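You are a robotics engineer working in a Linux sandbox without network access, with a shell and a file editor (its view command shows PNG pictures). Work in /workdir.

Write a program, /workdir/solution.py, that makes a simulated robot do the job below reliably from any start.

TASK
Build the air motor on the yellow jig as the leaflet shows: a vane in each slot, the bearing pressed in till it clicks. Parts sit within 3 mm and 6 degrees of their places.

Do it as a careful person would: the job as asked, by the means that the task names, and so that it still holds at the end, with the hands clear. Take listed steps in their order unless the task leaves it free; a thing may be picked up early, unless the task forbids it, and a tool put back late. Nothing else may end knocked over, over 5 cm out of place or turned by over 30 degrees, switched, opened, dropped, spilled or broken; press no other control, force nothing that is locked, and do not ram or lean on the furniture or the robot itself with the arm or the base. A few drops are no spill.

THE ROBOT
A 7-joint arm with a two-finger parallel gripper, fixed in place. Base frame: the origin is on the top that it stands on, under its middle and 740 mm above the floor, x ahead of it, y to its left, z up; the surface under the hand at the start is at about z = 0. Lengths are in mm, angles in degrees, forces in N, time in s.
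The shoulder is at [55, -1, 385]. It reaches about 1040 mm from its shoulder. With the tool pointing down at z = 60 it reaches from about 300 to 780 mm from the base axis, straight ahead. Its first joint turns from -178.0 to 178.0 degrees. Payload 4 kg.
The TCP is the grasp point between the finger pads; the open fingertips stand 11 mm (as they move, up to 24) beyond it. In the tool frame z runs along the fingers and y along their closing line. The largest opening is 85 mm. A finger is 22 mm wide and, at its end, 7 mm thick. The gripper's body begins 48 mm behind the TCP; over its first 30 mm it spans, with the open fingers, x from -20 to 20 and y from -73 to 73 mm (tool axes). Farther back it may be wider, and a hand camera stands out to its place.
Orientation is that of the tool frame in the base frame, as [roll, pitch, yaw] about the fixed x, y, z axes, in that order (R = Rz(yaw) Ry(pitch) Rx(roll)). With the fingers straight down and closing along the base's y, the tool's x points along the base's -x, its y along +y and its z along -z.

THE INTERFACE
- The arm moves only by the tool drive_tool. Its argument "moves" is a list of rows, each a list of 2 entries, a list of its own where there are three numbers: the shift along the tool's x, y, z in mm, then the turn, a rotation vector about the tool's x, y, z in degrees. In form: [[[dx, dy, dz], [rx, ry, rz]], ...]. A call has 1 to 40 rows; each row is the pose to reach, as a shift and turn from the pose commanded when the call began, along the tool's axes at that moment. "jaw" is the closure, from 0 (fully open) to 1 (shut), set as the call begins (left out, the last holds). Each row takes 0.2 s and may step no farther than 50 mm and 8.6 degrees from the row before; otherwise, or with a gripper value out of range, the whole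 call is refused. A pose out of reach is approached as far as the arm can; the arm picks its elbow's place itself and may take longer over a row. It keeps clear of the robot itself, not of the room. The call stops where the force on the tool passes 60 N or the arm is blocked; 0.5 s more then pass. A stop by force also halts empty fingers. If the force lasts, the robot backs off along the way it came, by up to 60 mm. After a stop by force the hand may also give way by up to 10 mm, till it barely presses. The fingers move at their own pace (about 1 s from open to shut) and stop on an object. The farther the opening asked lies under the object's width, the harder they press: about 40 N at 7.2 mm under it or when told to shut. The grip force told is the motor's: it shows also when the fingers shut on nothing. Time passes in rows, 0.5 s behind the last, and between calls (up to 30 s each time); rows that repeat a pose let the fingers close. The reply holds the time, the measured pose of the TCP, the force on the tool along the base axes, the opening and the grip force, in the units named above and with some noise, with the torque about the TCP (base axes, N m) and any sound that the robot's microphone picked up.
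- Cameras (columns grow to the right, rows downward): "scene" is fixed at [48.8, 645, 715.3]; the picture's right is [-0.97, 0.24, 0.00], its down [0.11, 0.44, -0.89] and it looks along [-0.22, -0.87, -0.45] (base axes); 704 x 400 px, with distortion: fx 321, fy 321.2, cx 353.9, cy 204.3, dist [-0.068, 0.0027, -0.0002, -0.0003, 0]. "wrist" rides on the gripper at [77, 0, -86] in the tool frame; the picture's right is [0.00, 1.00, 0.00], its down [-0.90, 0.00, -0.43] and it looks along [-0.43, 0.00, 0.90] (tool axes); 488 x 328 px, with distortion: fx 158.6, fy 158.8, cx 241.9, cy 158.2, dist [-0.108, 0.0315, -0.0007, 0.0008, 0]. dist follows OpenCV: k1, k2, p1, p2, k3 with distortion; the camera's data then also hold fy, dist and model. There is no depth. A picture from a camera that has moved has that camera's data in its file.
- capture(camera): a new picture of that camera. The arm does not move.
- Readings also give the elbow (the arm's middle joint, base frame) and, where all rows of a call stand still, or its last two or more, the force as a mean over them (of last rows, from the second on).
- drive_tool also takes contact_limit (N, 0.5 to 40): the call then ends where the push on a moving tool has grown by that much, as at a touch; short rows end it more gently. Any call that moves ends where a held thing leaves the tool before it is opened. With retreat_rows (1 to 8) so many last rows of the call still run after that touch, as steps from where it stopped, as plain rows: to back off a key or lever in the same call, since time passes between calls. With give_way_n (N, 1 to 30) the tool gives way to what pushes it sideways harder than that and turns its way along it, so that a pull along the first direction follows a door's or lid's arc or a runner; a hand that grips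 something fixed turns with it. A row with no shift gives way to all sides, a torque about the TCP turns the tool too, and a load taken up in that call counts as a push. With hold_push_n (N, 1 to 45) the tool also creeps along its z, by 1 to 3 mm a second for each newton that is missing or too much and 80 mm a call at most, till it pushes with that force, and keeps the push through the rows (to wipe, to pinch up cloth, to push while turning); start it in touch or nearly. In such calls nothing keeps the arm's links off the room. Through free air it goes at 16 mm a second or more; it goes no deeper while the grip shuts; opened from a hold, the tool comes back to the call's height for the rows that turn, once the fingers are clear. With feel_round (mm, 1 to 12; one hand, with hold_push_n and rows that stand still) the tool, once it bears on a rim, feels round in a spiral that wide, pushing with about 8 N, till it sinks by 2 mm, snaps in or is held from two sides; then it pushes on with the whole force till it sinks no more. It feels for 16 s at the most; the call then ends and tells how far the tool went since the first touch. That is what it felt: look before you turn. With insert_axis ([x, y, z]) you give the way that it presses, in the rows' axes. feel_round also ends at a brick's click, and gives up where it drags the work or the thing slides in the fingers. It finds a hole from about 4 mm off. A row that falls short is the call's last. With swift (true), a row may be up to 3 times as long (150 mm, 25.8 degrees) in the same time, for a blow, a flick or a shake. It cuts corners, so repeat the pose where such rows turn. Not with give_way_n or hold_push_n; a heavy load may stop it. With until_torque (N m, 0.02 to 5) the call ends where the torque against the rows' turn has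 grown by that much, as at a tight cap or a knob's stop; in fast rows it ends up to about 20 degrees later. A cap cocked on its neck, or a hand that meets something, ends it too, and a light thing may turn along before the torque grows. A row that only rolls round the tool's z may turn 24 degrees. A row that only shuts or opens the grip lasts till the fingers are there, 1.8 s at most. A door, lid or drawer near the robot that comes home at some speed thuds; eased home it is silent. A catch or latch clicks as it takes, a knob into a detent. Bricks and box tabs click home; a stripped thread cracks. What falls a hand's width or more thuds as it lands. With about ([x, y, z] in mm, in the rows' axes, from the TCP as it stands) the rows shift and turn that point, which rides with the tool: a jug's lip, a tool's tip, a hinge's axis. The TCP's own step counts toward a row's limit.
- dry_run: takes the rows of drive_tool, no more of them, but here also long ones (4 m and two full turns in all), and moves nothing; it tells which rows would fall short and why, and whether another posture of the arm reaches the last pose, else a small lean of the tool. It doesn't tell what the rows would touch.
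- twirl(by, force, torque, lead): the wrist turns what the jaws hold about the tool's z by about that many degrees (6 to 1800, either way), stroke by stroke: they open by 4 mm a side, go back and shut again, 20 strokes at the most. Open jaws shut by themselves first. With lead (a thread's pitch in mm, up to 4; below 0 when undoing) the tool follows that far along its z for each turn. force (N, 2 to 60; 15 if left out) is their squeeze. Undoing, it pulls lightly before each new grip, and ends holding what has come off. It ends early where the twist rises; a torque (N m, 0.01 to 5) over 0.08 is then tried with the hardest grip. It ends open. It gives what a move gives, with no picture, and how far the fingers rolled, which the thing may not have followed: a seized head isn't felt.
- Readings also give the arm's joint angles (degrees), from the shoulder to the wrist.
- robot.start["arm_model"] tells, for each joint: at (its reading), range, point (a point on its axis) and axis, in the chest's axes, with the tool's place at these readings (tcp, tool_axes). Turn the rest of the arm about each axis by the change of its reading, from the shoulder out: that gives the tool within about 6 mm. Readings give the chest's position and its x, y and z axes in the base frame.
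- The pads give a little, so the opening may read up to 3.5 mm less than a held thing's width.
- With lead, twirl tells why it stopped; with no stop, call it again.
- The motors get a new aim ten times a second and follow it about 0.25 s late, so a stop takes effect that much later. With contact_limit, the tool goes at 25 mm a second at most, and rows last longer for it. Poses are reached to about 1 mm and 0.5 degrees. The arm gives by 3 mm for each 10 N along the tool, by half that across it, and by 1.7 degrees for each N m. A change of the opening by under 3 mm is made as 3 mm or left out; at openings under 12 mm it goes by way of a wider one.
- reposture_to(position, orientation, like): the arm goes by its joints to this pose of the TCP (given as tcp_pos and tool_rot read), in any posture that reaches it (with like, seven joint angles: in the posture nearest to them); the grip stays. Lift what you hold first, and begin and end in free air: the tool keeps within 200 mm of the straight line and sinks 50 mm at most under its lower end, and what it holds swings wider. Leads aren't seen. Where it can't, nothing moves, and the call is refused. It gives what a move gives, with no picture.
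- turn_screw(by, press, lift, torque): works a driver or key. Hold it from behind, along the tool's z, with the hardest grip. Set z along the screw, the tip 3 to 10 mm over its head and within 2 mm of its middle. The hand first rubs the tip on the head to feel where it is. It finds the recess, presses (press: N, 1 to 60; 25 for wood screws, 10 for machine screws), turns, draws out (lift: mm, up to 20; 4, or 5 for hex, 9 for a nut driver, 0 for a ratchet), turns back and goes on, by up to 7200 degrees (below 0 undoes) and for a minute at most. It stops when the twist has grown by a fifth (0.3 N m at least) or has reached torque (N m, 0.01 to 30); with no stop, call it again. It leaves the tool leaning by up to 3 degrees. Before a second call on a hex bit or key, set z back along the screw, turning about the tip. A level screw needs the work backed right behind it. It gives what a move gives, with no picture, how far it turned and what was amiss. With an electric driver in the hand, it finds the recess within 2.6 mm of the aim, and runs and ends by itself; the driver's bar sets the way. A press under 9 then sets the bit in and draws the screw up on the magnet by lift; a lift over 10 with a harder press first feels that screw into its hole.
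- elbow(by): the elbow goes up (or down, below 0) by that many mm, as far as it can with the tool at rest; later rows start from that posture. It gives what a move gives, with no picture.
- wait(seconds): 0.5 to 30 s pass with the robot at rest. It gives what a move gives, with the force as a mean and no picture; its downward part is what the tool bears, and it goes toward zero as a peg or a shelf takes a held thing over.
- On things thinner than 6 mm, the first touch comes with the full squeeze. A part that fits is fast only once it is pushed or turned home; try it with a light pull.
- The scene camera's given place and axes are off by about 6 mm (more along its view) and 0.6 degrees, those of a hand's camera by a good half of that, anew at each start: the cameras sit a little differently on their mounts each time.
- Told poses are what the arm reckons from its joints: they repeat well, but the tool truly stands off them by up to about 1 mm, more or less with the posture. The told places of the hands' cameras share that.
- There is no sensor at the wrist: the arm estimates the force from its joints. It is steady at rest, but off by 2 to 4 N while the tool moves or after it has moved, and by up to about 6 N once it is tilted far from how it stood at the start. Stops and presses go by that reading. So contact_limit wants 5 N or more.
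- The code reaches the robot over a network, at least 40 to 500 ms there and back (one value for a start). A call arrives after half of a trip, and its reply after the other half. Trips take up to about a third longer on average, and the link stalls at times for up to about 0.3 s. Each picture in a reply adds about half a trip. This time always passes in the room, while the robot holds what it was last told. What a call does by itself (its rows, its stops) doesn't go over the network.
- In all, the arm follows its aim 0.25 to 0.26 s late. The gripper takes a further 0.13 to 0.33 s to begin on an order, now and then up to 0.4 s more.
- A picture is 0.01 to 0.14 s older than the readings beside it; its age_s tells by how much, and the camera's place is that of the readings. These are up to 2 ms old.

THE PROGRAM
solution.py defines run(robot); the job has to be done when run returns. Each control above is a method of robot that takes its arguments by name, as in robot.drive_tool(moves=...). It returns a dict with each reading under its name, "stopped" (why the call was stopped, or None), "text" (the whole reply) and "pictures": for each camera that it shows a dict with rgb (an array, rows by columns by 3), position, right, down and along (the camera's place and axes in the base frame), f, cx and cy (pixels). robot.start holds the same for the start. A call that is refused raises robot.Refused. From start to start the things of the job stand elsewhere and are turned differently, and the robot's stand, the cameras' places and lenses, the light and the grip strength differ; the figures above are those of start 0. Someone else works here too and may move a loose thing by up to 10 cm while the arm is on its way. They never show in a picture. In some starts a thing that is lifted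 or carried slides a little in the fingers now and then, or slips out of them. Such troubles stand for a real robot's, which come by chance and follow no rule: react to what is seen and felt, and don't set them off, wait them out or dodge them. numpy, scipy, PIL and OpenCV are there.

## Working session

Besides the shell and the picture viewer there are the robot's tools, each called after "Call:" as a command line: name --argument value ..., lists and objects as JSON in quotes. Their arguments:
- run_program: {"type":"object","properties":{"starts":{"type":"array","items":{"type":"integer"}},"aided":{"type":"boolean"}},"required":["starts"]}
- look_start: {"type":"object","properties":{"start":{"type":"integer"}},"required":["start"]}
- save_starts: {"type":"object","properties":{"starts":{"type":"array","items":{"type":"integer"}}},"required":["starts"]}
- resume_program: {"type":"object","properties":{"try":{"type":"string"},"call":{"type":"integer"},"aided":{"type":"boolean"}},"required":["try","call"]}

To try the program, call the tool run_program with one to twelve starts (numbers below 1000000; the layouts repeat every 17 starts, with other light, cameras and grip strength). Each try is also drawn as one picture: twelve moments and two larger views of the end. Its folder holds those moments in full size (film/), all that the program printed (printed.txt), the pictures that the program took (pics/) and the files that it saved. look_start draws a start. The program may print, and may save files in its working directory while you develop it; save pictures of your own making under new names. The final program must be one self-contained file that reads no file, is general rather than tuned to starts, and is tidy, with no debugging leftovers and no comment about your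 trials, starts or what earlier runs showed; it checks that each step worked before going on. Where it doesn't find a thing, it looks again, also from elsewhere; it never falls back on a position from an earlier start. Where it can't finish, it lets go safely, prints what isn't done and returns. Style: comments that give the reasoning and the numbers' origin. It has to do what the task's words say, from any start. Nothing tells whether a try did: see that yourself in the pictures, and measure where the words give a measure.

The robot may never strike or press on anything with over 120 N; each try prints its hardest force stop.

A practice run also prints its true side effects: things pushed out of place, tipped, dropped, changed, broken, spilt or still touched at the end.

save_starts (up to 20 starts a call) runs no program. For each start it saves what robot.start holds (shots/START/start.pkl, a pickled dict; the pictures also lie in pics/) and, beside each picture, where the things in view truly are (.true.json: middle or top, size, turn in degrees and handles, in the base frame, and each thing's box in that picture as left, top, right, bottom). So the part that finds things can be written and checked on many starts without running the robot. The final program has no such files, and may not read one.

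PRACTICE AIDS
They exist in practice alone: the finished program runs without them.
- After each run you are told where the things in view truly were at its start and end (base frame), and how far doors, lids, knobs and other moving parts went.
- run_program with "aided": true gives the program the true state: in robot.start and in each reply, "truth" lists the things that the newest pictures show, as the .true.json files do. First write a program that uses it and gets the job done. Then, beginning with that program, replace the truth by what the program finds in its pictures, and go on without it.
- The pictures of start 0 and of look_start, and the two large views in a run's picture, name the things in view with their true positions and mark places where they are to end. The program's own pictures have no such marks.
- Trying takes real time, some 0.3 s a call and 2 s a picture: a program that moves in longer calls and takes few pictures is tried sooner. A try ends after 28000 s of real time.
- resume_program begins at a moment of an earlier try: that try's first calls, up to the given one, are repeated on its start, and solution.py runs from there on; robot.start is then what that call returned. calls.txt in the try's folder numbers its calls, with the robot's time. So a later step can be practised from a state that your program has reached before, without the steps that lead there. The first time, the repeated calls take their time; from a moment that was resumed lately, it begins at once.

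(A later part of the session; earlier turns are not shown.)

```bash
cd /workdir && cat src/10_head.py src/20_view.py
```

```text
"""Builds the air motor on the yellow jig, in the leaflet's order: rotor, cylinder,
six vanes, end plate, bearing.

Everything is found with the hand camera. Its mount is off by several millimetres,
so it is first calibrated on the jig. Parts are then measured by fitting their edges,
on the bench and again in the fingers, and each one is felt into place.
Lengths are in mm, angles in degrees, forces in N.
"""
from collections import namedtuple
from contextlib import suppress
from dataclasses import dataclass
from functools import lru_cache

import cv2
import numpy as np
from scipy import ndimage
from scipy.spatial.transform import Rotation

# The jig, measured by touch and from close pictures. Its x runs along the base plate,
# its y to the back of the bench; the dowel pin stands in front, on the label's side.
JIG_HALF = (65.3, 42.2)
JIG_BASE_TOP = 8.0
JIG_FLOOR = 42.0            # the grey plate that the motor stands on
JIG_RIM_TOP, JIG_RIM_R = 47.0, 33.0
PIN_AT, PIN_TOP = 23.0, 92.0

# The parts, from close pictures. Each has its origin in the middle of its underside,
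# z up and, if it has a dowel hole, that hole at y = -PIN_AT like the jig's pin.
ROTOR_R, PINION_LEN, ROTOR_FACE, ROTOR_LEN = 17.7, 22.0, 60.0, 76.0
SLOT_WIDTH, SHAFT_R, PINION_R = 4.0, 5.0, 6.3
SHAFT_MIDDLE = (ROTOR_FACE + ROTOR_LEN) / 2
CYLINDER_R, CYLINDER_LEN, BORE_R, BORE_SHIFT = 27.0, 38.0, 21.0, 2.4
PLATE_R, BOSS_R, PLATE_FLANGE, PLATE_LEN = 27.0, 16.4, 7.0, 15.0
BEARING_R, BEARING_LEN = 13.0, 8.0
VANE_WIDTH, VANE_THICK, VANE_LEN = 10.0, 3.0, 38.0
VANE_PLACE = 12.7           # a vane's middle from the rotor's axis, when flush with its side
RACK_HALF, RACK_TOP, RACK_PITCH, RACK_FLOOR = (110.0, 20.0), 19.0, 36.0, 6.0
BLOCK_HALF, BLOCK_TOP = (40.0, 35.0), 29.0      # a wooden block that the job doesn't need
MOTOR_FACE = JIG_FLOOR + CYLINDER_LEN   # top of rotor body, vanes and cylinder when home
MOTOR_TOP = JIG_FLOOR - PINION_LEN + ROTOR_LEN

# The robot, from its description and its arm model.
STAND_R = 125.0             # its round foot, from pictures
JAW_SPAN = 85.0
FINGER_HALF = 11.0
CAMERA_AT = np.array([77.0, 0.0, -86.0])
CAMERA_AXES = np.array([[0.0, 1.0, 0.0], [-0.9023, 0.0, -0.431], [-0.431, 0.0, 0.9023]])

ORIGIN, UP = np.zeros(3), np.array([0.0, 0.0, 1.0])


class Stuck(Exception):
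    """The job can't go on; the message says what was seen or felt."""


class Trouble(Stuck):
    """A step did not work out, but may be tried again."""


class Missed(Trouble):
    """The fingers didn't get hold of a part."""


# ---------------------------------------------------------------- geometry

def turn(axis, angle):
    return Rotation.from_euler(axis, angle, degrees=True).as_matrix()


def rotation(vector):
    return Rotation.from_rotvec(vector, degrees=True).as_matrix()


def rotation_vector(matrix):
    return Rotation.from_matrix(matrix).as_rotvec(degrees=True)


def wrap(angle, period=360.0):
    return (angle + period / 2) % period - period / 2


def towards(angle):
    """Level unit vector(s) at a compass angle about z."""
    a = np.radians(angle)
    return np.stack([np.cos(a), np.sin(a), np.zeros_like(a)], -1)


def bearing_of(vector):
    return float(np.degrees(np.arctan2(vector[1], vector[0])))


def apart(a, b):
    """Level distance between two points."""
    return float(np.hypot(a[0] - b[0], a[1] - b[1]))


class Pose:
    """A place p and axes R; `a @ b` chains poses, `a(points)` maps points."""

    def __init__(self, p=(0.0, 0.0, 0.0), R=np.eye(3)):
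        self.p, self.R = np.array(p, float), R

    def __matmul__(self, other):
        return Pose(self.p + self.R @ other.p, self.R @ other.R)

    def __call__(self, points):
        return np.asarray(points, float) @ self.R.T + self.p

    def inverse(self):
        return Pose(-self.R.T @ self.p, self.R.T)

    def shifted(self, by):
        return Pose(self.p + by, self.R)

    def at_height(self, z):
        return Pose([self.p[0], self.p[1], z], self.R)

    def swung(self, vector, pivot):
        """Turned by a rotation vector in the base axes, about one of its own points."""
        return Pose(self(pivot), rotation(vector) @ self.R) @ Pose(-pivot)

    @property
    def yaw(self):
        return bearing_of(self.R[:, 0])


def differ(a, b, shift, angle):
    """Whether two poses are more than this shift or this angle apart."""
    return np.linalg.norm(a.p - b.p) > shift or np.linalg.norm(rotation_vector(a.R.T @ b.R)) > angle


def standing(x, y, z, yaw=0.0):
    return Pose([x, y, z], turn("z", yaw))


def lying(point, along, direction, roll, pitch=0.0):
    """A part on its side, its top end pointing in that compass direction. The point is
    on its axis, `along` from its underside."""
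    axes = turn("z", direction) @ turn("y", 90.0 - pitch) @ turn("z", roll)
    return Pose(point - along * axes[:, 2], axes)


def is_upright(pose):
    return pose.R[2, 2] > 0.999


def is_lying(pose):
    return abs(pose.R[2, 2]) < 0.5


def is_overturned(pose):
    return pose.R[2, 2] < -0.5


def hand(p, heading, tilt=0.0):
    """The tool pointing down, its camera looking towards `heading`. A positive tilt,
    about the closing line, leans the wrist that way and brings the camera over the TCP."""
    return Pose(p, turn("z", heading) @ turn("y", tilt) @ np.diag([-1.0, 1.0, -1.0]))


def heading_and_tilt(pose):
    heading = bearing_of(pose.R[:, 1]) - 90.0
    fingers = pose.R[:, 2]
    return heading, float(np.degrees(np.arctan2(-fingers @ towards(heading), -fingers[2])))


def tip_reach(opening):
    """How far the fingertips stand beyond the TCP. They swing on 57 mm links;
    the curve matches touches on the bench at five openings to 0.2 mm."""
    swing = np.arcsin((opening / 2 - 5.4) / 57.15)
    return 24.3 - 57.15 * (1 - np.cos(swing)) * 0.975


def hand_boxes(opening):
    """The gripper as boxes (low corner, high corner) in the tool frame: its body, and on
    each side the fingertip, the finger, its knuckle and the outer link that bulges above it."""
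    half, tip = opening / 2, tip_reach(opening)
    boxes = [((-20, -40, -78), (20, 40, -48)), ((-38, -42, -110), (38, 42, -72))]
    for low, high in (((-FINGER_HALF, half, tip - 10), (FINGER_HALF, half + 7, tip)),
                      ((-FINGER_HALF, half, tip - 38), (FINGER_HALF, half + 14, tip - 10)),
                      ((-18, half, -60), (18, half + 32, tip - 36)),
                      ((-12, half, -100), (12, 66 + half / 5, -42))):
        boxes.append((low, high))
        boxes.append(((low[0], -high[1], low[2]), (high[0], -low[1], high[2])))
    return boxes


def corners(low, high):
    return np.array([[x, y, z] for x in (low[0], high[0]) for y in (low[1], high[1])
                     for z in (low[2], high[2])], float)


# ---------------------------------------------------------------- pictures

def channels_of(colours):
    r, g, b = np.moveaxis(colours, -1, 0)
    return {"r": r, "b": b, "grey": (r + g + b) / 3,
            "yellow": np.minimum(r, g) - b, "red": r - g, "warm": r - b, "cool": 1.5 * b - r}


class View:
    """A picture of the hand camera with the tool's pose at that moment."""

    def __init__(self, picture, tcp, opening, mount):
        axes = np.array([picture["right"], picture["down"], picture["along"]], float)
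        # The camera's axes are told with more decimals than the tool's angles.
        self.tool = Pose(tcp, Rotation.from_matrix(axes.T @ CAMERA_AXES).as_matrix())
        self.opening = opening
        self.focal = np.array([picture["f"], picture["fy"]], float)
        self.centre = np.array([picture["cx"], picture["cy"]], float)
        self.dist = np.array(picture["dist"], float)
        self.rgb = picture["rgb"].astype(np.float32)
        self.set_mount(mount)
        # Most of what lies straight under the camera is bench. Scaling each colour to make
        # that a grey of 100 takes out the exposure and the colour cast.
        eye = self.camera().p
        grid = np.linspace(-0.8, 0.8, 40) * eye[2]
        pixels = self.project([[eye[0] + x, eye[1] + y, 0.0] for x in grid for y in grid])
        columns, rows = np.int32(pixels[self.shows(pixels)]).T
        colours = self.rgb[rows, columns]
        usual = np.abs(np.log((colours + 1) / (np.median(colours, 0) + 1))).max(1).argsort()
        bench = np.median(colours[usual[:len(usual) // 2]], 0)
        self.colours = np.float32(self.rgb * (100.0 / np.maximum(bench, 20.0)))
        self.channels = channels_of(self.colours)

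    def set_mount(self, mount):
        """Takes the mount's error (shift and turn in the tool frame) into account
        and works out which pixels the gripper hides."""
        self.mount = np.array(mount, float)
        self.clear = np.ones(self.rgb.shape[:2], np.uint8)
        self.clear[:3] = self.clear[-3:] = self.clear[:, :3] = self.clear[:, -3:] = 0
        for low, high in hand_boxes(self.opening):
            self.ignore(self.tool(corners(low, high)))

    def ignore(self, points):
        """Strikes out the pixels of what lies between these points."""
        pixels = self.project(points).clip(-2000, 2000)
        cv2.fillConvexPoly(self.clear, cv2.convexHull(np.int32(pixels.round())), 0)

    def camera(self, mount=None):
        mount = self.mount if mount is None else mount
        return self.tool @ Pose(CAMERA_AT + mount[:3], rotation(mount[3:]) @ CAMERA_AXES.T)

    def project(self, points, mount=None):
        camera = self.camera(mount)
        q = (np.asarray(points, float) - camera.p) @ camera.R
        # Points behind the camera are sent far outside the picture.
        depth = np.maximum(q[..., 2], 0.2 * np.hypot(q[..., 0], q[..., 1]) + 1e-6)
        x, y = q[..., 0] / depth, q[..., 1] / depth
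        k1, k2, p1, p2, k3 = self.dist
        r2 = x * x + y * y
        radial = 1 + r2 * (k1 + r2 * (k2 + r2 * k3))
        return np.stack([x * radial + 2 * p1 * x * y + p2 * (r2 + 2 * x * x),
                         y * radial + 2 * p2 * x * y + p1 * (r2 + 2 * y * y)],
                        -1) * self.focal + self.centre

    def on_level(self, pixels, z):
        """The points at height z that these pixels show."""
        matrix = np.array([[self.focal[0], 0, self.centre[0]],
                           [0, self.focal[1], self.centre[1]], [0, 0, 1]])
        flat = cv2.undistortPointsIter(np.asarray(pixels, float).reshape(-1, 1, 2), matrix,
                                       self.dist, None, None, (3, 40, 1e-8)).reshape(-1, 2)
        camera = self.camera()
        rays = np.c_[flat, np.ones(len(flat))] @ camera.R.T
        return camera.p + rays * ((z - camera.p[2]) / np.minimum(rays[:, 2], -1e-3))[:, None]

    def sample(self, channel, pixels, order=1):
        return ndimage.map_coordinates(self.channels[channel], [pixels[..., 1], pixels[..., 0]],
                                       order=order, mode="nearest")

    def shows(self, pixels):
        return ndimage.map_coordinates(self.clear, [pixels[..., 1], pixels[..., 0]], order=0) > 0

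    def values(self, channel, points):
        """The channel at these points of the room; NaN where the picture doesn't show them."""
        pixels = self.project(points)
        return np.where(self.shows(pixels), self.sample(channel, pixels), np.nan)


# An edge of a model: its points, the unit vectors across and along it, the channel it shows
# in, whether that channel rises (1) or falls (-1) across it or does either (0), and a rule
# `seen(points, across, eye)` for which points a camera at `eye` sees (all in the model's frame).
Edge = namedtuple("Edge", "points across along channel sign seen")
FEWEST_POINTS = 30      # a model that shows fewer edge points than this scores less


def always(points, across, eye):
    return np.ones(len(points), bool)


def facing(points, across, eye):
    """The edge's outside is turned to the camera."""
    return ((eye - points) * across).sum(1) > 0


def turned_away(points, across, eye):
    return ~facing(points, across, eye)


def grazing(points, across, eye):
    """The line of sight touches a round side here, to within 3 degrees."""
    sight = (eye - points)[:, :2]
    return np.abs((sight * across[:, :2]).sum(1)) < 0.053 * np.linalg.norm(sight, axis=1)


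def outline(points, across, eye):
    """Of the two faces of a box that meet at the edge, the camera sees just one."""
    return np.where(across == 0, 1.0, across * (eye - points)).prod(1) < 0


def ring(radius, z, channel, sign, seen=always, centre=(0.0, 0.0)):
    count = int(np.clip(3 * radius, 14, 60))
    across = towards(np.arange(count) * 360.0 / count)
    return Edge(radius * across + [centre[0], centre[1], z], across, np.cross(UP, across),
                channel, sign, seen)


def line(start, end, across, count, channel, sign, seen=always):
    start, end = np.array(start, float), np.array(end, float)
    along = (end - start) / np.linalg.norm(end - start)
    return Edge(np.linspace(start, end, count), np.tile(np.array(across, float), (count, 1)),
                np.tile(along, (count, 1)), channel, sign, seen)


def joined(edges):
    """Edges of the same kind as one."""
    return Edge(*(np.vstack([edge[k] for edge in edges]) for k in range(3)), *edges[0][3:])


def flank(radius, low, high, channel, sign):
    """The two straight sides of an upright cylinder's outline."""
    return joined([line(radius * out + low * UP, radius * out + high * UP, out,
                        int((high - low) / 3) + 2, channel, sign, grazing)
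                   for out in towards(np.arange(0.0, 360.0, 6.0))])


def frame(half_x, half_y, z, channel, spacing, centre=(0.0, 0.0)):
    """The sides of a level rectangle that stands out in the channel."""
    half, sides = np.array([half_x, half_y, 0.0]), []
    for out in towards(np.arange(0.0, 360.0, 90.0)):
        middle, run = [centre[0], centre[1], z] + out * half, 0.75 * np.cross(UP, out) * half
        sides.append(line(middle - run, middle + run, out,
                          int(2 * np.linalg.norm(run) / spacing) + 1, channel, -1))
    return joined(sides)


def box(half_x, half_y, height, channel, spacing):
    """The outline of an upright box that stands out in the channel."""
    half, edges = np.array([half_x, half_y, height / 2]), []
    for along in np.eye(3):
        for s, t in ((1, 1), (1, -1), (-1, 1), (-1, -1)):
            out = s * np.roll(along, 1) + t * np.roll(along, 2)
            middle, run = (UP + out) * half, 0.75 * along * half
            edges.append(line(middle - run, middle + run, out,
                              int(2 * np.linalg.norm(run) / spacing) + 1, channel, -1, outline))
    return joined(edges)


def edge_in_view(view, edge, pose):
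    """An edge's pixels, their unit normals in the picture, and which of them can be seen."""
    pixels = view.project(pose(edge.points))
    along = view.project(pose(edge.points + 0.1 * edge.along)) - pixels
    across = view.project(pose(edge.points + 0.1 * edge.across)) - pixels
    normals = along[:, ::-1] * [1, -1] / (np.linalg.norm(along, axis=1, keepdims=True) + 1e-12)
    normals *= np.where((normals * across).sum(1) < 0, -1, 1)[:, None]
    eye = pose.inverse()(view.camera().p)
    seen = (edge.seen(edge.points, edge.across, eye)
            & view.shows(pixels + 1.5 * normals) & view.shows(pixels - 1.5 * normals))
    return pixels, normals, seen


def edge_strength(view, model, pose, shifts, span=1.0):
    """How well the model's edges show when it is moved by each of the shifts: the mean
    step over 2 * span pixels. The root keeps a few very strong steps from deciding."""
    total, count = np.zeros(len(shifts)), 0
    for edge in model:
        _, normals, seen = edge_in_view(view, edge, pose)
        pixels = view.project(pose(edge.points[seen])[None] + shifts[:, None])
        step = (view.sample(edge.channel, pixels + span * normals[seen])
                - view.sample(edge.channel, pixels - span * normals[seen]))
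        step = step * edge.sign if edge.sign else np.abs(step)
        total += (np.sign(step) * np.sqrt(np.abs(step)) * view.shows(pixels)).sum(1)
        count += seen.sum()
    return total / max(count, FEWEST_POINTS)


def scan(views, model, poses, reach, step, span=1.0, axes=np.eye(3)[:2]):
    """The best of these poses, each shifted by up to `reach` along two axes, and its strength."""
    offsets = np.arange(-reach, reach + step / 2, step)
    shifts = np.array([[u, v] for u in offsets for v in offsets]) @ axes
    best, best_strength = None, -np.inf
    for pose in poses:
        strength = np.mean([edge_strength(view, model, pose, shifts, span) for view in views], 0)
        if strength.max() > best_strength:
            best, best_strength = pose.shifted(shifts[strength.argmax()]), strength.max()
    return best, float(best_strength)


def find_edges(view, model, pose, width):
    """Looks for the steepest step within `width` pixels across each visible edge point.
    Gives the model points that found one, its place and normal, and how many were tried."""
    offsets = np.arange(-width - 0.5, width + 0.51, 0.25)
    found, tried = [], 0
    for edge in model:
        pixels, normals, seen = edge_in_view(view, edge, pose)
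        points, pixels, normals = edge.points[seen], pixels[seen], normals[seen]
        tried += len(points)
        profile = view.sample(edge.channel, pixels[:, None] + offsets[:, None] * normals[:, None])
        slope = profile[:, 4:] - profile[:, :-4]       # over one pixel
        slope = slope * edge.sign if edge.sign else np.abs(slope)
        peak = slope.argmax(1)
        top = slope.max(1, keepdims=True)
        # The middle of the peak's upper half is steadier than its very top.
        near = np.abs(np.arange(slope.shape[1]) - peak[:, None]) <= 4
        weight = np.maximum(slope - 0.6 * top, 0) * near + 1e-9
        offset = (weight * offsets[2:-2]).sum(1) / weight.sum(1)
        good = (peak > 0) & (peak < slope.shape[1] - 1) & (top[:, 0] > 4.0)    # above the grain
        found.append(np.c_[points, pixels + offset[:, None] * normals, normals][good])
    found = np.vstack(found)
    return found[:, :3], found[:, 3:5], found[:, 5:], tried


def solve(misses, start, prior, spread):
    """Robust Gauss-Newton: makes misses(x), in pixels, small while x stays within about
    `spread` of `prior`. Edges are found to about 0.3 pixel; larger misses count less."""
    x, spread = np.array(start, float), np.array(spread, float)
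    for _ in range(6):
        miss = misses(x)
        slopes = np.stack([(misses(x + 0.01 * unit) - miss) / 0.01 for unit in np.eye(len(x))], 1)
        weight = 1 / (0.4 ** 2 + miss ** 2)
        x -= np.linalg.solve((slopes.T * weight) @ slopes + np.diag(spread ** -2.0),
                             (slopes.T * weight) @ miss + (x - prior) / spread ** 2)
    return x


def fit(views, model, pose_of, spread, widths=(2.5, 1.5, 1.2)):
    """Fits pose_of(x), from x = 0, to the views' edges. Gives the pose and the share of
    the visible edge points that have a step within 0.7 pixel of them."""
    x = prior = np.zeros(len(spread))
    for width in widths:
        found = [find_edges(view, model, pose_of(x), width) for view in views]

        def misses(y):
            pose = pose_of(y)
            return np.concatenate([((view.project(pose(points)) - pixels) * normals).sum(1)
                                   for view, (points, pixels, normals, _) in zip(views, found)])
        x = solve(misses, x, prior, spread)
    tried = max(sum(f[3] for f in found), FEWEST_POINTS * len(views))
    return pose_of(x), float((np.abs(misses(x)) < 0.7).sum() / tried)


def fit_standing(views, model, pose, rise=0.01, spin=10.0, widths=(2.5, 1.5, 1.2)):
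    """Fits the place and yaw of a thing that keeps its lean; `rise` and `spin` are how far
    its height and its yaw may be off."""
    return fit(views, model, lambda x: Pose(pose.p + x[:3], turn("z", x[3]) @ pose.R),
               (5.0, 5.0, rise, spin), widths)


def fit_free(views, model, pose, pivot, shift=(5.0, 5.0, 5.0), swing=(10.0, 10.0, 10.0)):
    """Fits shifts along the thing's own axes, and turns about them at the height `pivot`."""
    lever = Pose(pivot * UP)
    return fit(views, model, lambda x: pose @ lever @ Pose(x[:3], rotation(x[3:])) @ lever.inverse(),
               np.r_[shift, swing])
```

```bash
cd /workdir && cat src/30_jig.py src/35_parts.py src/36_kinds.py src/37_chart.py
```

```text
# ---------------------------------------------------------------- the jig

def jig_model():
    """The jig's edges, at the places where close pictures from all sides put them."""
    def beside_cup(points, across, eye):
        seen = turned_away(points, across, eye)
        for z in (20.0, 33.0, JIG_RIM_TOP):
            sight = points + (eye - points) * (z - points[:, 2:]) / (eye[2] - points[:, 2:])
            seen &= np.hypot(sight[:, 0], sight[:, 1]) > JIG_RIM_R + 3
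        return seen

    def against_bench(points, across, eye):
        behind = points + (points - eye) * (points[:, 2:] - JIG_BASE_TOP) / (eye[2] - points[:, 2:])
        return turned_away(points, across, eye) & (np.abs(behind[:, :2]) > np.add(JIG_HALF, 3)).any(1)

    a, b = JIG_HALF
    z = JIG_BASE_TOP - 2.0      # the paint ends under a 2 mm bevel
    model = []
    for channel in ("yellow", "r"):
        for s in (-1, 1):
            model.append(line((s * a, -0.9 * b, z), (s * a, 0.9 * b, z), (s, 0, 0), 12, channel, -1, beside_cup))
            model.append(line((-0.9 * a, s * b, z), (0.9 * a, s * b, z), (0, s, 0), 18, channel, -1, beside_cup))
    return model + [ring(32.9, JIG_RIM_TOP, "r", -1, against_bench),
                    ring(27.6, JIG_RIM_TOP - 1.3, "yellow", 1, facing),
                    ring(26.7, JIG_FLOOR + 1.2, "b", -1, turned_away),
                    ring(6.8, JIG_FLOOR - 0.3, "b", 1)]


JIG = jig_model()


def blobs(mask, least):
    """The pixels (column, row) of each connected patch with at least so many of them."""
    labels, count = ndimage.label(mask, np.ones((3, 3)))
    patches = [np.argwhere(labels[box] == k + 1)[:, ::-1] + [box[1].start, box[0].start]
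               for k, box in enumerate(ndimage.find_objects(labels, count))]
    return [patch for patch in patches if len(patch) >= least]


def spot_jig(view):
    """The jig's rough pose (its yaw only up to a half turn) and how well it shows.
    The leaflet's drawings of it lose, as they are darker than the paper around them."""
    best = None, 0.0
    yellow = (view.channels["yellow"] > 0.4 * view.channels["r"]) & (view.channels["r"] > 90)
    for patch in blobs(yellow & (view.clear > 0), 60):
        points = view.on_level(patch, 20.0)
        middle = points.mean(0)
        if not 40 < np.ptp(points[:, :2], axis=0).max() < 260 or apart(middle, (0, 0)) > 900:
            continue
        poses = [standing(middle[0], middle[1], 0.0, yaw) for yaw in range(0, 180, 10)]
        pose, _ = scan([view], JIG, poses, 30.0, 5.0, span=2.0)
        poses = [standing(*pose.p, pose.yaw + d) for d in (-6, -3, 0, 3, 6)]
        best = max(best, scan([view], JIG, poses, 6.0, 1.5, span=1.5), key=lambda found: found[1])
    return best


def calibrate(views, jig):
    """Solves for the jig's pose and the camera mount's error together, from views that
    look at the jig from several sides. Gives both and the share of edge points that fit."""
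    def pose_of(x):
        return standing(jig.p[0] + x[6], jig.p[1] + x[7], 0.0, jig.yaw + x[8])

    # Until the mount is known, each view needs its own fit to pick the right edges.
    poses = []
    for view in views:
        rough = [standing(jig.p[0], jig.p[1], z, jig.yaw) for z in (-8, -4, 0, 4, 8)]
        poses.append(fit_standing([view], JIG, scan([view], JIG, rough, 18.0, 1.5, 1.5)[0], rise=8.0)[0])
    x = np.r_[views[0].mount, 0.0, 0.0, 0.0]
    for width in (2.0, 1.5, 1.2):
        found = [find_edges(view, JIG, pose, width) for view, pose in zip(views, poses)]

        def misses(y):
            pose = pose_of(y)
            return np.concatenate([((view.project(pose(points), y[:6]) - pixels) * normals).sum(1)
                                   for view, (points, pixels, normals, _) in zip(views, found)])
        for _ in range(2):
            x = solve(misses, x, np.zeros(9), (6, 6, 6, 0.4, 0.4, 0.4, 30, 30, 10))
        for view in views:
            view.set_mount(x[:6])
        poses = [pose_of(x)] * len(views)
    return pose_of(x), x[:6], float((np.abs(misses(x)) < 0.7).sum() / sum(f[3] for f in found))


def label_to_front(views, jig):
    """Settles the jig's half turn by its white label, which lies on the pin's side."""
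    label = np.array([[x, y, JIG_BASE_TOP] for x in range(-18, 19, 3) for y in (-39.0, -36.5)])
    whiteness = []
    for half_turn in (0.0, 180.0):
        pose = standing(*jig.p, jig.yaw + half_turn)
        values = np.ravel([view.values("b", pose(label)) for view in views])
        # The cup hides the label in some views, so only the brighter values count.
        whiteness.append(np.nanpercentile(values, 80))
    return standing(*jig.p, jig.yaw + 180.0 * int(whiteness[1] > whiteness[0]))


# ---------------------------------------------------------------- the parts' looks

def slot_sides():
    """For both walls of each of the rotor's six slots: its way out and the way to that wall."""
    return [(out, s * np.cross(UP, out)) for out in towards(np.arange(0.0, 360.0, 60.0))
            for s in (-1, 1)]


def rotor_face_model():
    """The slots in the rotor's face and the bright end of its shaft. Seen from about 30
    degrees off its axis, machined faces are bright and slots and bores are dark.
    In the cool channel a slot is still dark when it has its orange vane."""
    def past_shaft(points, across, eye):
        seen = np.full(len(points), eye[2] > ROTOR_LEN)
        for z in np.linspace(ROTOR_FACE, ROTOR_LEN, 5):
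            sight = points + (eye - points) * (z - ROTOR_FACE) / (eye[2] - ROTOR_FACE)
            seen &= np.hypot(sight[:, 0], sight[:, 1]) > SHAFT_R + 1.0
        return seen

    walls = []
    for out, side in slot_sides():
        start = side * SLOT_WIDTH / 2 + ROTOR_FACE * UP
        walls.append(line(start + 9.0 * out, start + 16.0 * out, side, 5, "cool", 1, past_shaft))
    return [joined(walls), ring(SHAFT_R - 0.7, ROTOR_LEN, "grey", -1)]


def in_front(points, across, eye):
    """The part's round side is within 60 degrees of facing the camera here."""
    sight, out = (eye - points)[:, :2], points[:, :2]
    return (sight * out).sum(1) > 0.5 * np.linalg.norm(out, axis=1) * np.linalg.norm(sight, axis=1)


def lying_rotor_model():
    """The slots along the rotor's side, the ends of its body and its bright shaft."""
    lips = []
    for out, side in slot_sides():
        start = side * SLOT_WIDTH / 2 + out * (ROTOR_R - 0.3)
        lips.append(line(start + (PINION_LEN + 3) * UP, start + (ROTOR_FACE - 3) * UP, side,
                         8, "grey", 1, in_front))
    return [joined(lips), flank(SHAFT_R, ROTOR_FACE + 4, ROTOR_LEN - 1, "grey", -1),
            ring(ROTOR_R, PINION_LEN, "grey", 0, in_front), ring(ROTOR_R, ROTOR_FACE, "grey", 0, in_front),
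            ring(SHAFT_R - 0.3, ROTOR_LEN, "grey", 0, facing), flank(PINION_R, 1.0, 12.0, "grey", 0)]


def lying_cylinder_model():
    """Its outline and the six dark ports on its thin side, which is on top when it has rolled to rest."""
    ports = []
    for angle in (62.0, 90.0, 118.0):
        for z in (11.0, 27.0):
            out = towards(angle)
            middle, half = CYLINDER_R * out + z * UP, (3.0 * np.cross(UP, out), 3.7 * UP)
            for across, along in (half, half[::-1]):
                ports += [line(middle + s * across - 0.5 * along, middle + s * across + 0.5 * along,
                               s * across / np.linalg.norm(across), 3, "grey", 1, in_front) for s in (-1, 1)]
    return [joined(ports), flank(CYLINDER_R, 2.0, CYLINDER_LEN - 2.0, "grey", 0),
            ring(CYLINDER_R, 0.0, "grey", 0, in_front), ring(CYLINDER_R, CYLINDER_LEN, "grey", 0, in_front)]


def dowel_hole(z, channel):
    return ring(2.2, z, channel, 1, centre=(0.0, -PIN_AT))


def above_rack(points, across, eye):
    return outline(points, across, eye) & (points[:, 2] > RACK_TOP - RACK_FLOOR + 3.0)


ROTOR_EDGES = rotor_face_model()
CYLINDER_EDGES = [ring(CYLINDER_R - 0.2, CYLINDER_LEN, "grey", -1),
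                  ring(BORE_R, CYLINDER_LEN, "grey", 1, centre=(0.0, BORE_SHIFT)),
                  dowel_hole(CYLINDER_LEN, "grey")]
PLATE_EDGES = [ring(PLATE_R, PLATE_FLANGE, "red", -1, turned_away),
               ring(PLATE_R, PLATE_FLANGE, "r", -1, facing),
               ring(BOSS_R, PLATE_LEN, "r", -1), ring(13.35, PLATE_LEN, "r", 1),
               ring(5.0, PLATE_FLANGE, "red", 1, turned_away), dowel_hole(PLATE_FLANGE, "red")]
OVERTURNED_PLATE_EDGES = [ring(PLATE_R, 0.0, "red", -1, turned_away), ring(PLATE_R, 0.0, "r", -1, facing),
                          ring(5.3, 0.0, "red", 1), dowel_hole(0.0, "red")]
BEARING_EDGES = [ring(radius, BEARING_LEN, "r", sign)
                 for radius, sign in ((12.9, -1), (10.74, 1), (7.6, -1), (5.2, 1))]
VANE_EDGES = [box(VANE_WIDTH / 2, VANE_THICK / 2, VANE_LEN, "red", 1.5)]
RACKED_VANE_EDGES = [edge._replace(seen=above_rack) for edge in VANE_EDGES]
RACK_SLOTS = [standing((k - 2.5) * RACK_PITCH, 0.0, RACK_FLOOR, 90.0) for k in range(6)]
RACK_EDGES = [frame(*RACK_HALF, RACK_TOP, "warm", 3.0)]

# How a round part may be met: its edges, and the poses round a point that a search begins with.
# Upright comes first. The cylinder and the bearing are the same either way up.
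Look = namedtuple("Look", "edges poses")
ROTOR_LOOKS = (Look(ROTOR_EDGES, [standing(*ORIGIN, yaw) for yaw in (0, 20, 40)]),
               Look(lying_rotor_model(), [lying(ORIGIN, SHAFT_MIDDLE, direction, roll)
                                          for direction in range(0, 360, 8) for roll in (0, 20, 40)]))
CYLINDER_LOOKS = (Look(CYLINDER_EDGES, [standing(*ORIGIN, yaw) for yaw in (0, 90, 180, 270)]),
                  Look(lying_cylinder_model(), [lying(ORIGIN, CYLINDER_LEN / 2, direction, -90.0)
                                                for direction in range(0, 180, 10)]))
PLATE_LOOKS = (Look(PLATE_EDGES, [Pose()]), Look(OVERTURNED_PLATE_EDGES, [Pose(R=turn("x", 180.0))]))
BEARING_LOOKS = (Look(BEARING_EDGES, [Pose()]),)


# ---------------------------------------------------------------- the parts, and how to hold them

# A way to hold a part: its width there, the opening on the way to it, the height in the part
# of the fingertips' lowest corner, how much higher their edge may cross the part's axis when
# the hand leans, and the headings in the part's frame that it can be held from.
Hold = namedtuple("Hold", "width opening height slack headings")
# The same for a part on its side: how far under its axis that corner goes, and where along it.
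SideHold = namedtuple("SideHold", "width opening depth height")
Grip = namedtuple("Grip", "width opening pose cost")    # pose: the tool's, in the part's frame
ALL_ROUND = range(0, 360, 15)


@dataclass(eq=False)
class Kind:
    name: str
    looks: tuple
    period: int         # the turn after which it fits again
    sections: tuple     # (radius, top) of the cylinders that it consists of
    home: float         # the height of its underside when it is built in
    release: float      # ... and when the fingers let go of it
    holds: tuple        # the best one first

    @property
    def length(self):
        return self.sections[-1][1]

    def middle(self, pose):
        return pose(self.length / 2 * UP)

    def hull(self, pose):
        """Points that the part lies between; a round one's also cover its faces."""
        if self is VANE:
            return pose(corners((-VANE_WIDTH / 2, -VANE_THICK / 2, 0), (VANE_WIDTH / 2, VANE_THICK / 2, VANE_LEN)))
        disc = np.vstack([share * towards(np.arange(0.0, 360.0, 22.5)) for share in (1.0, 0.4)])
        lows = [0.0] + [top for _, top in self.sections]
        return pose(np.vstack([radius * disc + z * UP
                               for (radius, top), low in zip(self.sections, lows) for z in (low, top)]))


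# The fingers have to end above the jig's rim (47) for the rotor and the cylinder, and above the
# plate's boss (95) for the bearing, which is therefore only started by hand.
ROTOR = Kind("rotor", ROTOR_LOOKS, 60, ((PINION_R, PINION_LEN), (ROTOR_R, ROTOR_FACE), (SHAFT_R, ROTOR_LEN)),
             JIG_FLOOR - PINION_LEN, JIG_FLOOR - PINION_LEN,
             (Hold(35.4, 56, 34, 8, ALL_ROUND), Hold(35.4, 46, 42, 4, ALL_ROUND)))
CYLINDER = Kind("cylinder", CYLINDER_LOOKS, 360, ((CYLINDER_R, CYLINDER_LEN),), JIG_FLOOR, JIG_FLOOR,
                (Hold(54, 74, 14, 8, ALL_ROUND), Hold(54, 64, 22, 4, ALL_ROUND)))
PLATE = Kind("end plate", PLATE_LOOKS, 360, ((PLATE_R, PLATE_FLANGE), (BOSS_R, PLATE_LEN)),
             MOTOR_FACE, MOTOR_FACE, (Hold(32.8, 46, 8, 2, ALL_ROUND), Hold(54, 68, 1.5, 2, ALL_ROUND)))
BEARING = Kind("bearing", BEARING_LOOKS, 30, ((BEARING_R, BEARING_LEN),),
               MOTOR_FACE + PLATE_FLANGE, MOTOR_FACE + PLATE_LEN - 2.5,
               (Hold(26, 40, 3, 1.5, ALL_ROUND), Hold(26, 33, 3, 1.5, ALL_ROUND)))
# A vane ends flush with the rotor, so it always drops the last of its way. Held well down by its
# edges, it is let go 9 deep in its slot, with the fingers above the shaft (96).
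VANE = Kind("vane", (), 180, ((VANE_WIDTH / 2, VANE_LEN),), JIG_FLOOR, MOTOR_FACE - 9,
            (Hold(VANE_WIDTH, 22, 27, 2, (90, 270)),))
SIDE_HOLDS = {ROTOR: SideHold(35.4, 52, 12.0, 50.0), CYLINDER: SideHold(54, 72, 12.0, 25.0)}
FLIP = 110.0    # the most that the hand can turn a part over in one hold
# After that drop it may bounce outward. So where the bore leaves it room to, it is only nipped by
# its faces and taken down till the fingertips are just above the rotor. It leans outward by
# 3 degrees then: landing on its outer corner, it rocks inward, against the end of the slot.
VANE_NIP = 9.0
LOW_RELEASE = Pose((JIG_FLOOR + VANE_NIP + 1.7) * UP, turn("y", 3.0))
END_FOR_END = Pose(VANE_LEN * UP, turn("x", 180.0))


def by_corner(corner, side, heading, lean, width):
    """The tool's pose that has a corner of the fingertips at this point: that towards the
    heading for side = 1, the other for side = -1."""
    axes = hand((0, 0, 0), heading, lean).R
    return Pose(corner - axes @ [-side * FINGER_HALF, 0.0, tip_reach(width)], axes)


def upright_grips(kind):
    """The hand leans about its closing line, so that the pads stay flat on the part."""
    for rank, hold in enumerate(kind.holds):
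        for lean in (0, 10, -10, 20, -20, 30, -30, 40, -40, 50):
            side, slope = np.copysign(1, lean), np.radians(abs(lean))
            out = min(FINGER_HALF * np.cos(slope), hold.slack / max(np.tan(slope), 1e-3))
            for heading in hold.headings:
                corner = side * out * towards(heading) + hold.height * UP
                yield Grip(hold.width, hold.opening, by_corner(corner, side, heading, lean, hold.width),
                           3.0 * rank + (lean / 15.0) ** 2)


def nips():
    """A vane by its faces, with the fingers so far to one side that they pass the rotor's shaft."""
    height = VANE_LEN - VANE_NIP + tip_reach(VANE_THICK)
    for side in (-1, 1):
        for heading in (0.0, 180.0):
            yield Grip(VANE_THICK, 14.0, hand([6.5 * side, 0.0, height], heading), 20.0)


def side_grips(hold, sky):
    """Grips on a lying part that has the heading `sky` of its own frame uppermost. With the hand
    leaning towards the part's top end, the turn that stands the part up leaves the hand leaning
    the other way, still above the work."""
    for lean in (30, 45, 60, 75, 90, 105, 120):
        # Beyond the upright, the fingertips' other corner is the lower one.
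        side, height = (-1, hold.height) if lean <= 90 else (1, hold.height - 2 * FINGER_HALF)
        corner = -hold.depth * towards(sky) + height * UP
        for way, heading in ((1, sky), (-1, sky + 180.0)):
            yield Grip(hold.width, hold.opening,
                       by_corner(corner, way * side, heading, way * lean, hold.width),
                       ((lean - 90) / 25.0) ** 2)


def fallen_vane_grips(pose):
    """A vane lies flat or on edge, and either end may become its top. Close beside a wall it
    is taken by its ends, with the fingers off to the open side."""
    sky = 90.0 * round(bearing_of(pose.R[2]) / 90.0)
    width, depth = (VANE_WIDTH, VANE_THICK / 2 - 0.4) if sky % 180 else (VANE_THICK, VANE_WIDTH / 2 - 1.5)
    for grip in side_grips(SideHold(width, width + 11.0, depth, VANE_LEN - 3.5), sky):
        yield grip
        yield grip._replace(pose=END_FOR_END @ standing(0, 0, 0, -2 * sky) @ grip.pose)
    flat = Pose(VANE_LEN / 2 * UP, np.c_[towards(sky + 90.0), UP, towards(sky)])
    for offset in (0.0, -5.0, 5.0, -9.0, 9.0):
        for heading in (0.0, 180.0):
            yield Grip(VANE_LEN, VANE_LEN + 10.0, flat @ hand([offset, 0.0, tip_reach(VANE_LEN) - depth], heading),
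                       3.0 + abs(offset) / 3)


def presses_on(pose):
    """Ways to set the shut fingertips on a lying vane: flat and reaching past its axis by
    so much, or with a corner. Where it leans on something, its lower end is the best place."""
    half_height = np.abs(pose.R[2, :2]) @ (VANE_WIDTH / 2, VANE_THICK / 2)
    for along in (6.0, VANE_LEN / 2, VANE_LEN - 6.0):
        top = pose(along * UP) + half_height * UP
        for rank, (lean, past) in enumerate(((0, 11), (0, 4), (0, 0), (20, 0), (-20, 0), (40, 0), (-40, 0))):
            side = np.copysign(1, lean)
            for heading in ALL_ROUND:
                tool = by_corner(top + past * towards(heading), side, heading, lean, 0.0)
                yield Grip(0.0, 0.0, pose.inverse() @ tool, rank + top[2] + abs(along - VANE_LEN / 2) / 10)


def overturned_plate_grips():
    """By the rim, with the hand leaning as far as it can, so that it can then swing furthest."""
    on_boss = Pose(PLATE_LEN * UP, turn("x", 180.0))
    for heading in ALL_ROUND:
        yield Grip(54, 68, on_boss @ by_corner(2.0 * UP - 3.0 * towards(heading), 1, heading, FLIP / 2, 54), 0.0)


def grips_on(kind, pose):
    if kind is VANE:
        return list(fallen_vane_grips(pose)) if is_lying(pose) else [*upright_grips(kind), *nips()]
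    if is_lying(pose) and kind in SIDE_HOLDS:
        return list(side_grips(SIDE_HOLDS[kind], bearing_of(pose.R[2])))
    return list(overturned_plate_grips() if is_overturned(pose) else upright_grips(kind))


# ---------------------------------------------------------------- keeping clear

# Something to keep clear of: a rectangle, grown by a radius, and all that lies under its top.
Solid = namedtuple("Solid", "pose half radius top")


def post(pose, radius, top):
    return Solid(pose, (0.0, 0.0), radius, top)


def solids_of(kind, pose):
    if kind is not VANE and is_upright(pose):
        return [post(pose, radius, top) for radius, top in kind.sections]
    middle = standing(*kind.middle(pose)[:2], 0.0, bearing_of(pose.R[:, 2]) if is_lying(pose) else pose.yaw)
    *half, top = np.abs(middle.inverse()(kind.hull(pose))).max(0)
    return [Solid(middle, half, 0.0, top)]


def beside_and_above(points, solid):
    local = (points - solid.pose.p) @ solid.pose.R
    beyond = np.maximum(np.abs(local[:, :2]) - solid.half, 0.0)
    return np.hypot(*beyond.T) - solid.radius, local[:, 2] - solid.top


def gap(points, solids):
    """The least room beside the points. Over a solid a millimetre counts as eight,
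    because the fingers have to work just above the bench and the motor."""
    return min(np.maximum(beside, 8.0 * above).min()
               for beside, above in (beside_and_above(points, solid) for solid in solids))


def rise_over(points, solids):
    """How far the points must rise to pass 7 over the bench and 13 over or beside the solids,
    which allows for the corners that the arm cuts and for a part that has slid down a little.
    Farther from a solid the way falls off by 2 in 1."""
    return max([7.0 - points[:, 2].min()]
               + [(13.0 - above - 2.0 * np.maximum(beside - 13.0, 0.0)).max()
                  for beside, above in (beside_and_above(points, solid) for solid in solids)])


@lru_cache(maxsize=None)
def hand_points(*openings):
    """Points all through the hand at these openings, with its camera and the wrist."""
    camera, wrist = ((35, -45, -120), (102, 45, -64)), ((-50, -50, -340), (50, 50, -110))
    points = []
    for low, high in [camera, wrist] + [box for w in openings for box in hand_boxes(w)]:
        spacing = 4.0 + max(10.0 - high[2], 0.0) / 8      # finest at the fingertips
        lines = [np.linspace(a, b, int((b - a) / spacing) + 2) for a, b in zip(low, high)]
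        points.append(np.stack(np.meshgrid(*lines), -1).reshape(-1, 3))
    return np.vstack(points)


# ---------------------------------------------------------------- the bench from above

class Chart:
    """Top-down maps of the bench, blended from several views. A thing is sharp in the map
    that is made for the height of its top; what lies higher or lower is smeared."""
    CELL = 1.5

    def __init__(self, views, jig):
        self.views, self.jig, self.maps = views, jig, {}
        x, y = np.meshgrid(np.arange(-450, 600, self.CELL), np.arange(-400, 350, self.CELL))
        self.points = jig(np.dstack([x, y, np.zeros_like(x)]))
        self.free = np.hypot(self.points[..., 0], self.points[..., 1]) > STAND_R + 10
        self.leaflet = self.find_leaflet()

    def level(self, z):
        if z not in self.maps:
            points = self.points[::4, ::4] + z * UP     # in between, the pixels are interpolated
            columns, rows = np.float32(np.indices(self.free.shape)[::-1] / 4)
            sums, weights = 0.0, 0.0
            for view in self.views:
                eye = view.camera().p
                steepness = (eye[2] - z) / np.linalg.norm(points - eye, axis=-1)
                fine = cv2.remap(np.float32(np.dstack([view.project(points), steepness])),
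                                 columns, rows, cv2.INTER_LINEAR, borderMode=cv2.BORDER_REPLICATE)
                pixels = np.ascontiguousarray(fine[..., :2])
                weight = cv2.remap(view.clear, pixels, None, cv2.INTER_NEAREST) * fine[..., 2] ** 6
                sums += weight[..., None] * cv2.remap(view.colours, pixels, None, cv2.INTER_LINEAR)
                weights += weight
            # What no view shows is filled with the bench's grey.
            self.maps[z] = channels_of((sums + 100 * 1e-4) / (weights + 1e-4)[..., None])
        return self.maps[z]

    def find_leaflet(self):
        """The pose of the middle of the leaflet's lower edge, or None. Its drawings would
        pass for parts, so it is struck from the area that is searched."""
        paper = (self.level(8.0)["b"] > 135) & self.free
        paper[:int(480 / self.CELL)] = False        # it stands behind the jig
        patches = blobs(paper, 3000)
        if not patches:
            return None
        hull = cv2.convexHull(np.int32(max(patches, key=len)))
        cover = cv2.fillConvexPoly(np.zeros(paper.shape, np.uint8), hull, 1)
        self.free &= cv2.dilate(cover, np.ones((9, 9))) == 0
        ends = cv2.approxPolyDP(hull, 5.0, True)[:, 0]
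        # The outline runs anticlockwise, so the lower edge is the side that gains most x.
        k = np.argmax(np.roll(ends[:, 0], -1) - ends[:, 0])
        left, right = (self.points[row, column] for column, row in np.roll(ends, -k, 0)[:2])
        return standing(*(left + right) / 2, bearing_of(right - left))

    def template(self, half, values_at):
        x, y = np.meshgrid(*[np.arange(-(half // self.CELL), half // self.CELL + 1) * self.CELL] * 2)
        return values_at(x, y)

    def matches(self, image, templates, count):
        """The places where one of the templates (NaN: doesn't matter) fits best, each as
        (score, point, which template). The score is the correlation; a floor under the
        image's spread keeps faint stains from scoring like real things."""
        image, scores = np.float32(image), []
        for template in templates:
            inside = np.float32(np.isfinite(template)) / np.isfinite(template).sum()
            pattern = np.nan_to_num((template - np.nanmean(template)) / np.nanstd(template))
            mean = cv2.filter2D(image, -1, inside)
            spread = np.maximum(cv2.filter2D(image * image, -1, inside) - mean * mean, 0)
            scores.append(cv2.filter2D(image, -1, pattern * inside) / np.sqrt(spread + 15.0 ** 2))
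        best = np.max(scores, 0) * self.free
        peaks = np.argwhere((best == ndimage.maximum_filter(best, 15)) & (best > 0.1))
        peaks = sorted(map(tuple, peaks), key=lambda peak: -best[peak])[:count]
        return [(float(best[peak]), self.points[peak], int(np.argmax([s[peak] for s in scores])))
                for peak in peaks]

    def round_things(self, z, channel, profile, count=3):
        """Matches a profile of (outer radius, value) steps."""
        radii, values = np.transpose(profile)
        template = self.template(radii[-1], lambda x, y: np.append(values, np.nan)[
            np.searchsorted(radii, np.hypot(x, y))])
        return [(score, point) for score, point, _ in
                self.matches(self.level(z)[channel], [template], count)]

    def oblong_things(self, image, half_x, half_y, count=3):
        """Matches a bright rectangle with a dark border, turned every way."""
        def turned(x, y, angle):
            u, v, _ = np.abs(np.dstack([x, y, 0 * x]) @ turn("z", angle)).transpose(2, 0, 1)
            beyond = np.maximum(u - half_x, v - half_y)
            return np.where(beyond < 8.0, beyond < 0.0, np.nan)

        angles = np.arange(0.0, 180.0, 5.0 if half_x > 50 else 15.0)
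        templates = [self.template(np.hypot(half_x, half_y) + 8, lambda x, y: turned(x, y, angle))
                     for angle in angles]
        return [(score, standing(*point, self.jig.yaw + angles[k]))
                for score, point, k in self.matches(image, templates, count)]

    def tinted(self, z, redness, tolerance):
        """100 where the map is a brown or orange with this share of red over green."""
        level = self.level(z)
        red, yellow = level["red"] / (level["r"] + 10), level["yellow"] / (level["r"] + 10)
        return 100 * np.exp(-((red - redness) / tolerance) ** 2 - ((yellow - 0.2) / 0.17) ** 2)
```

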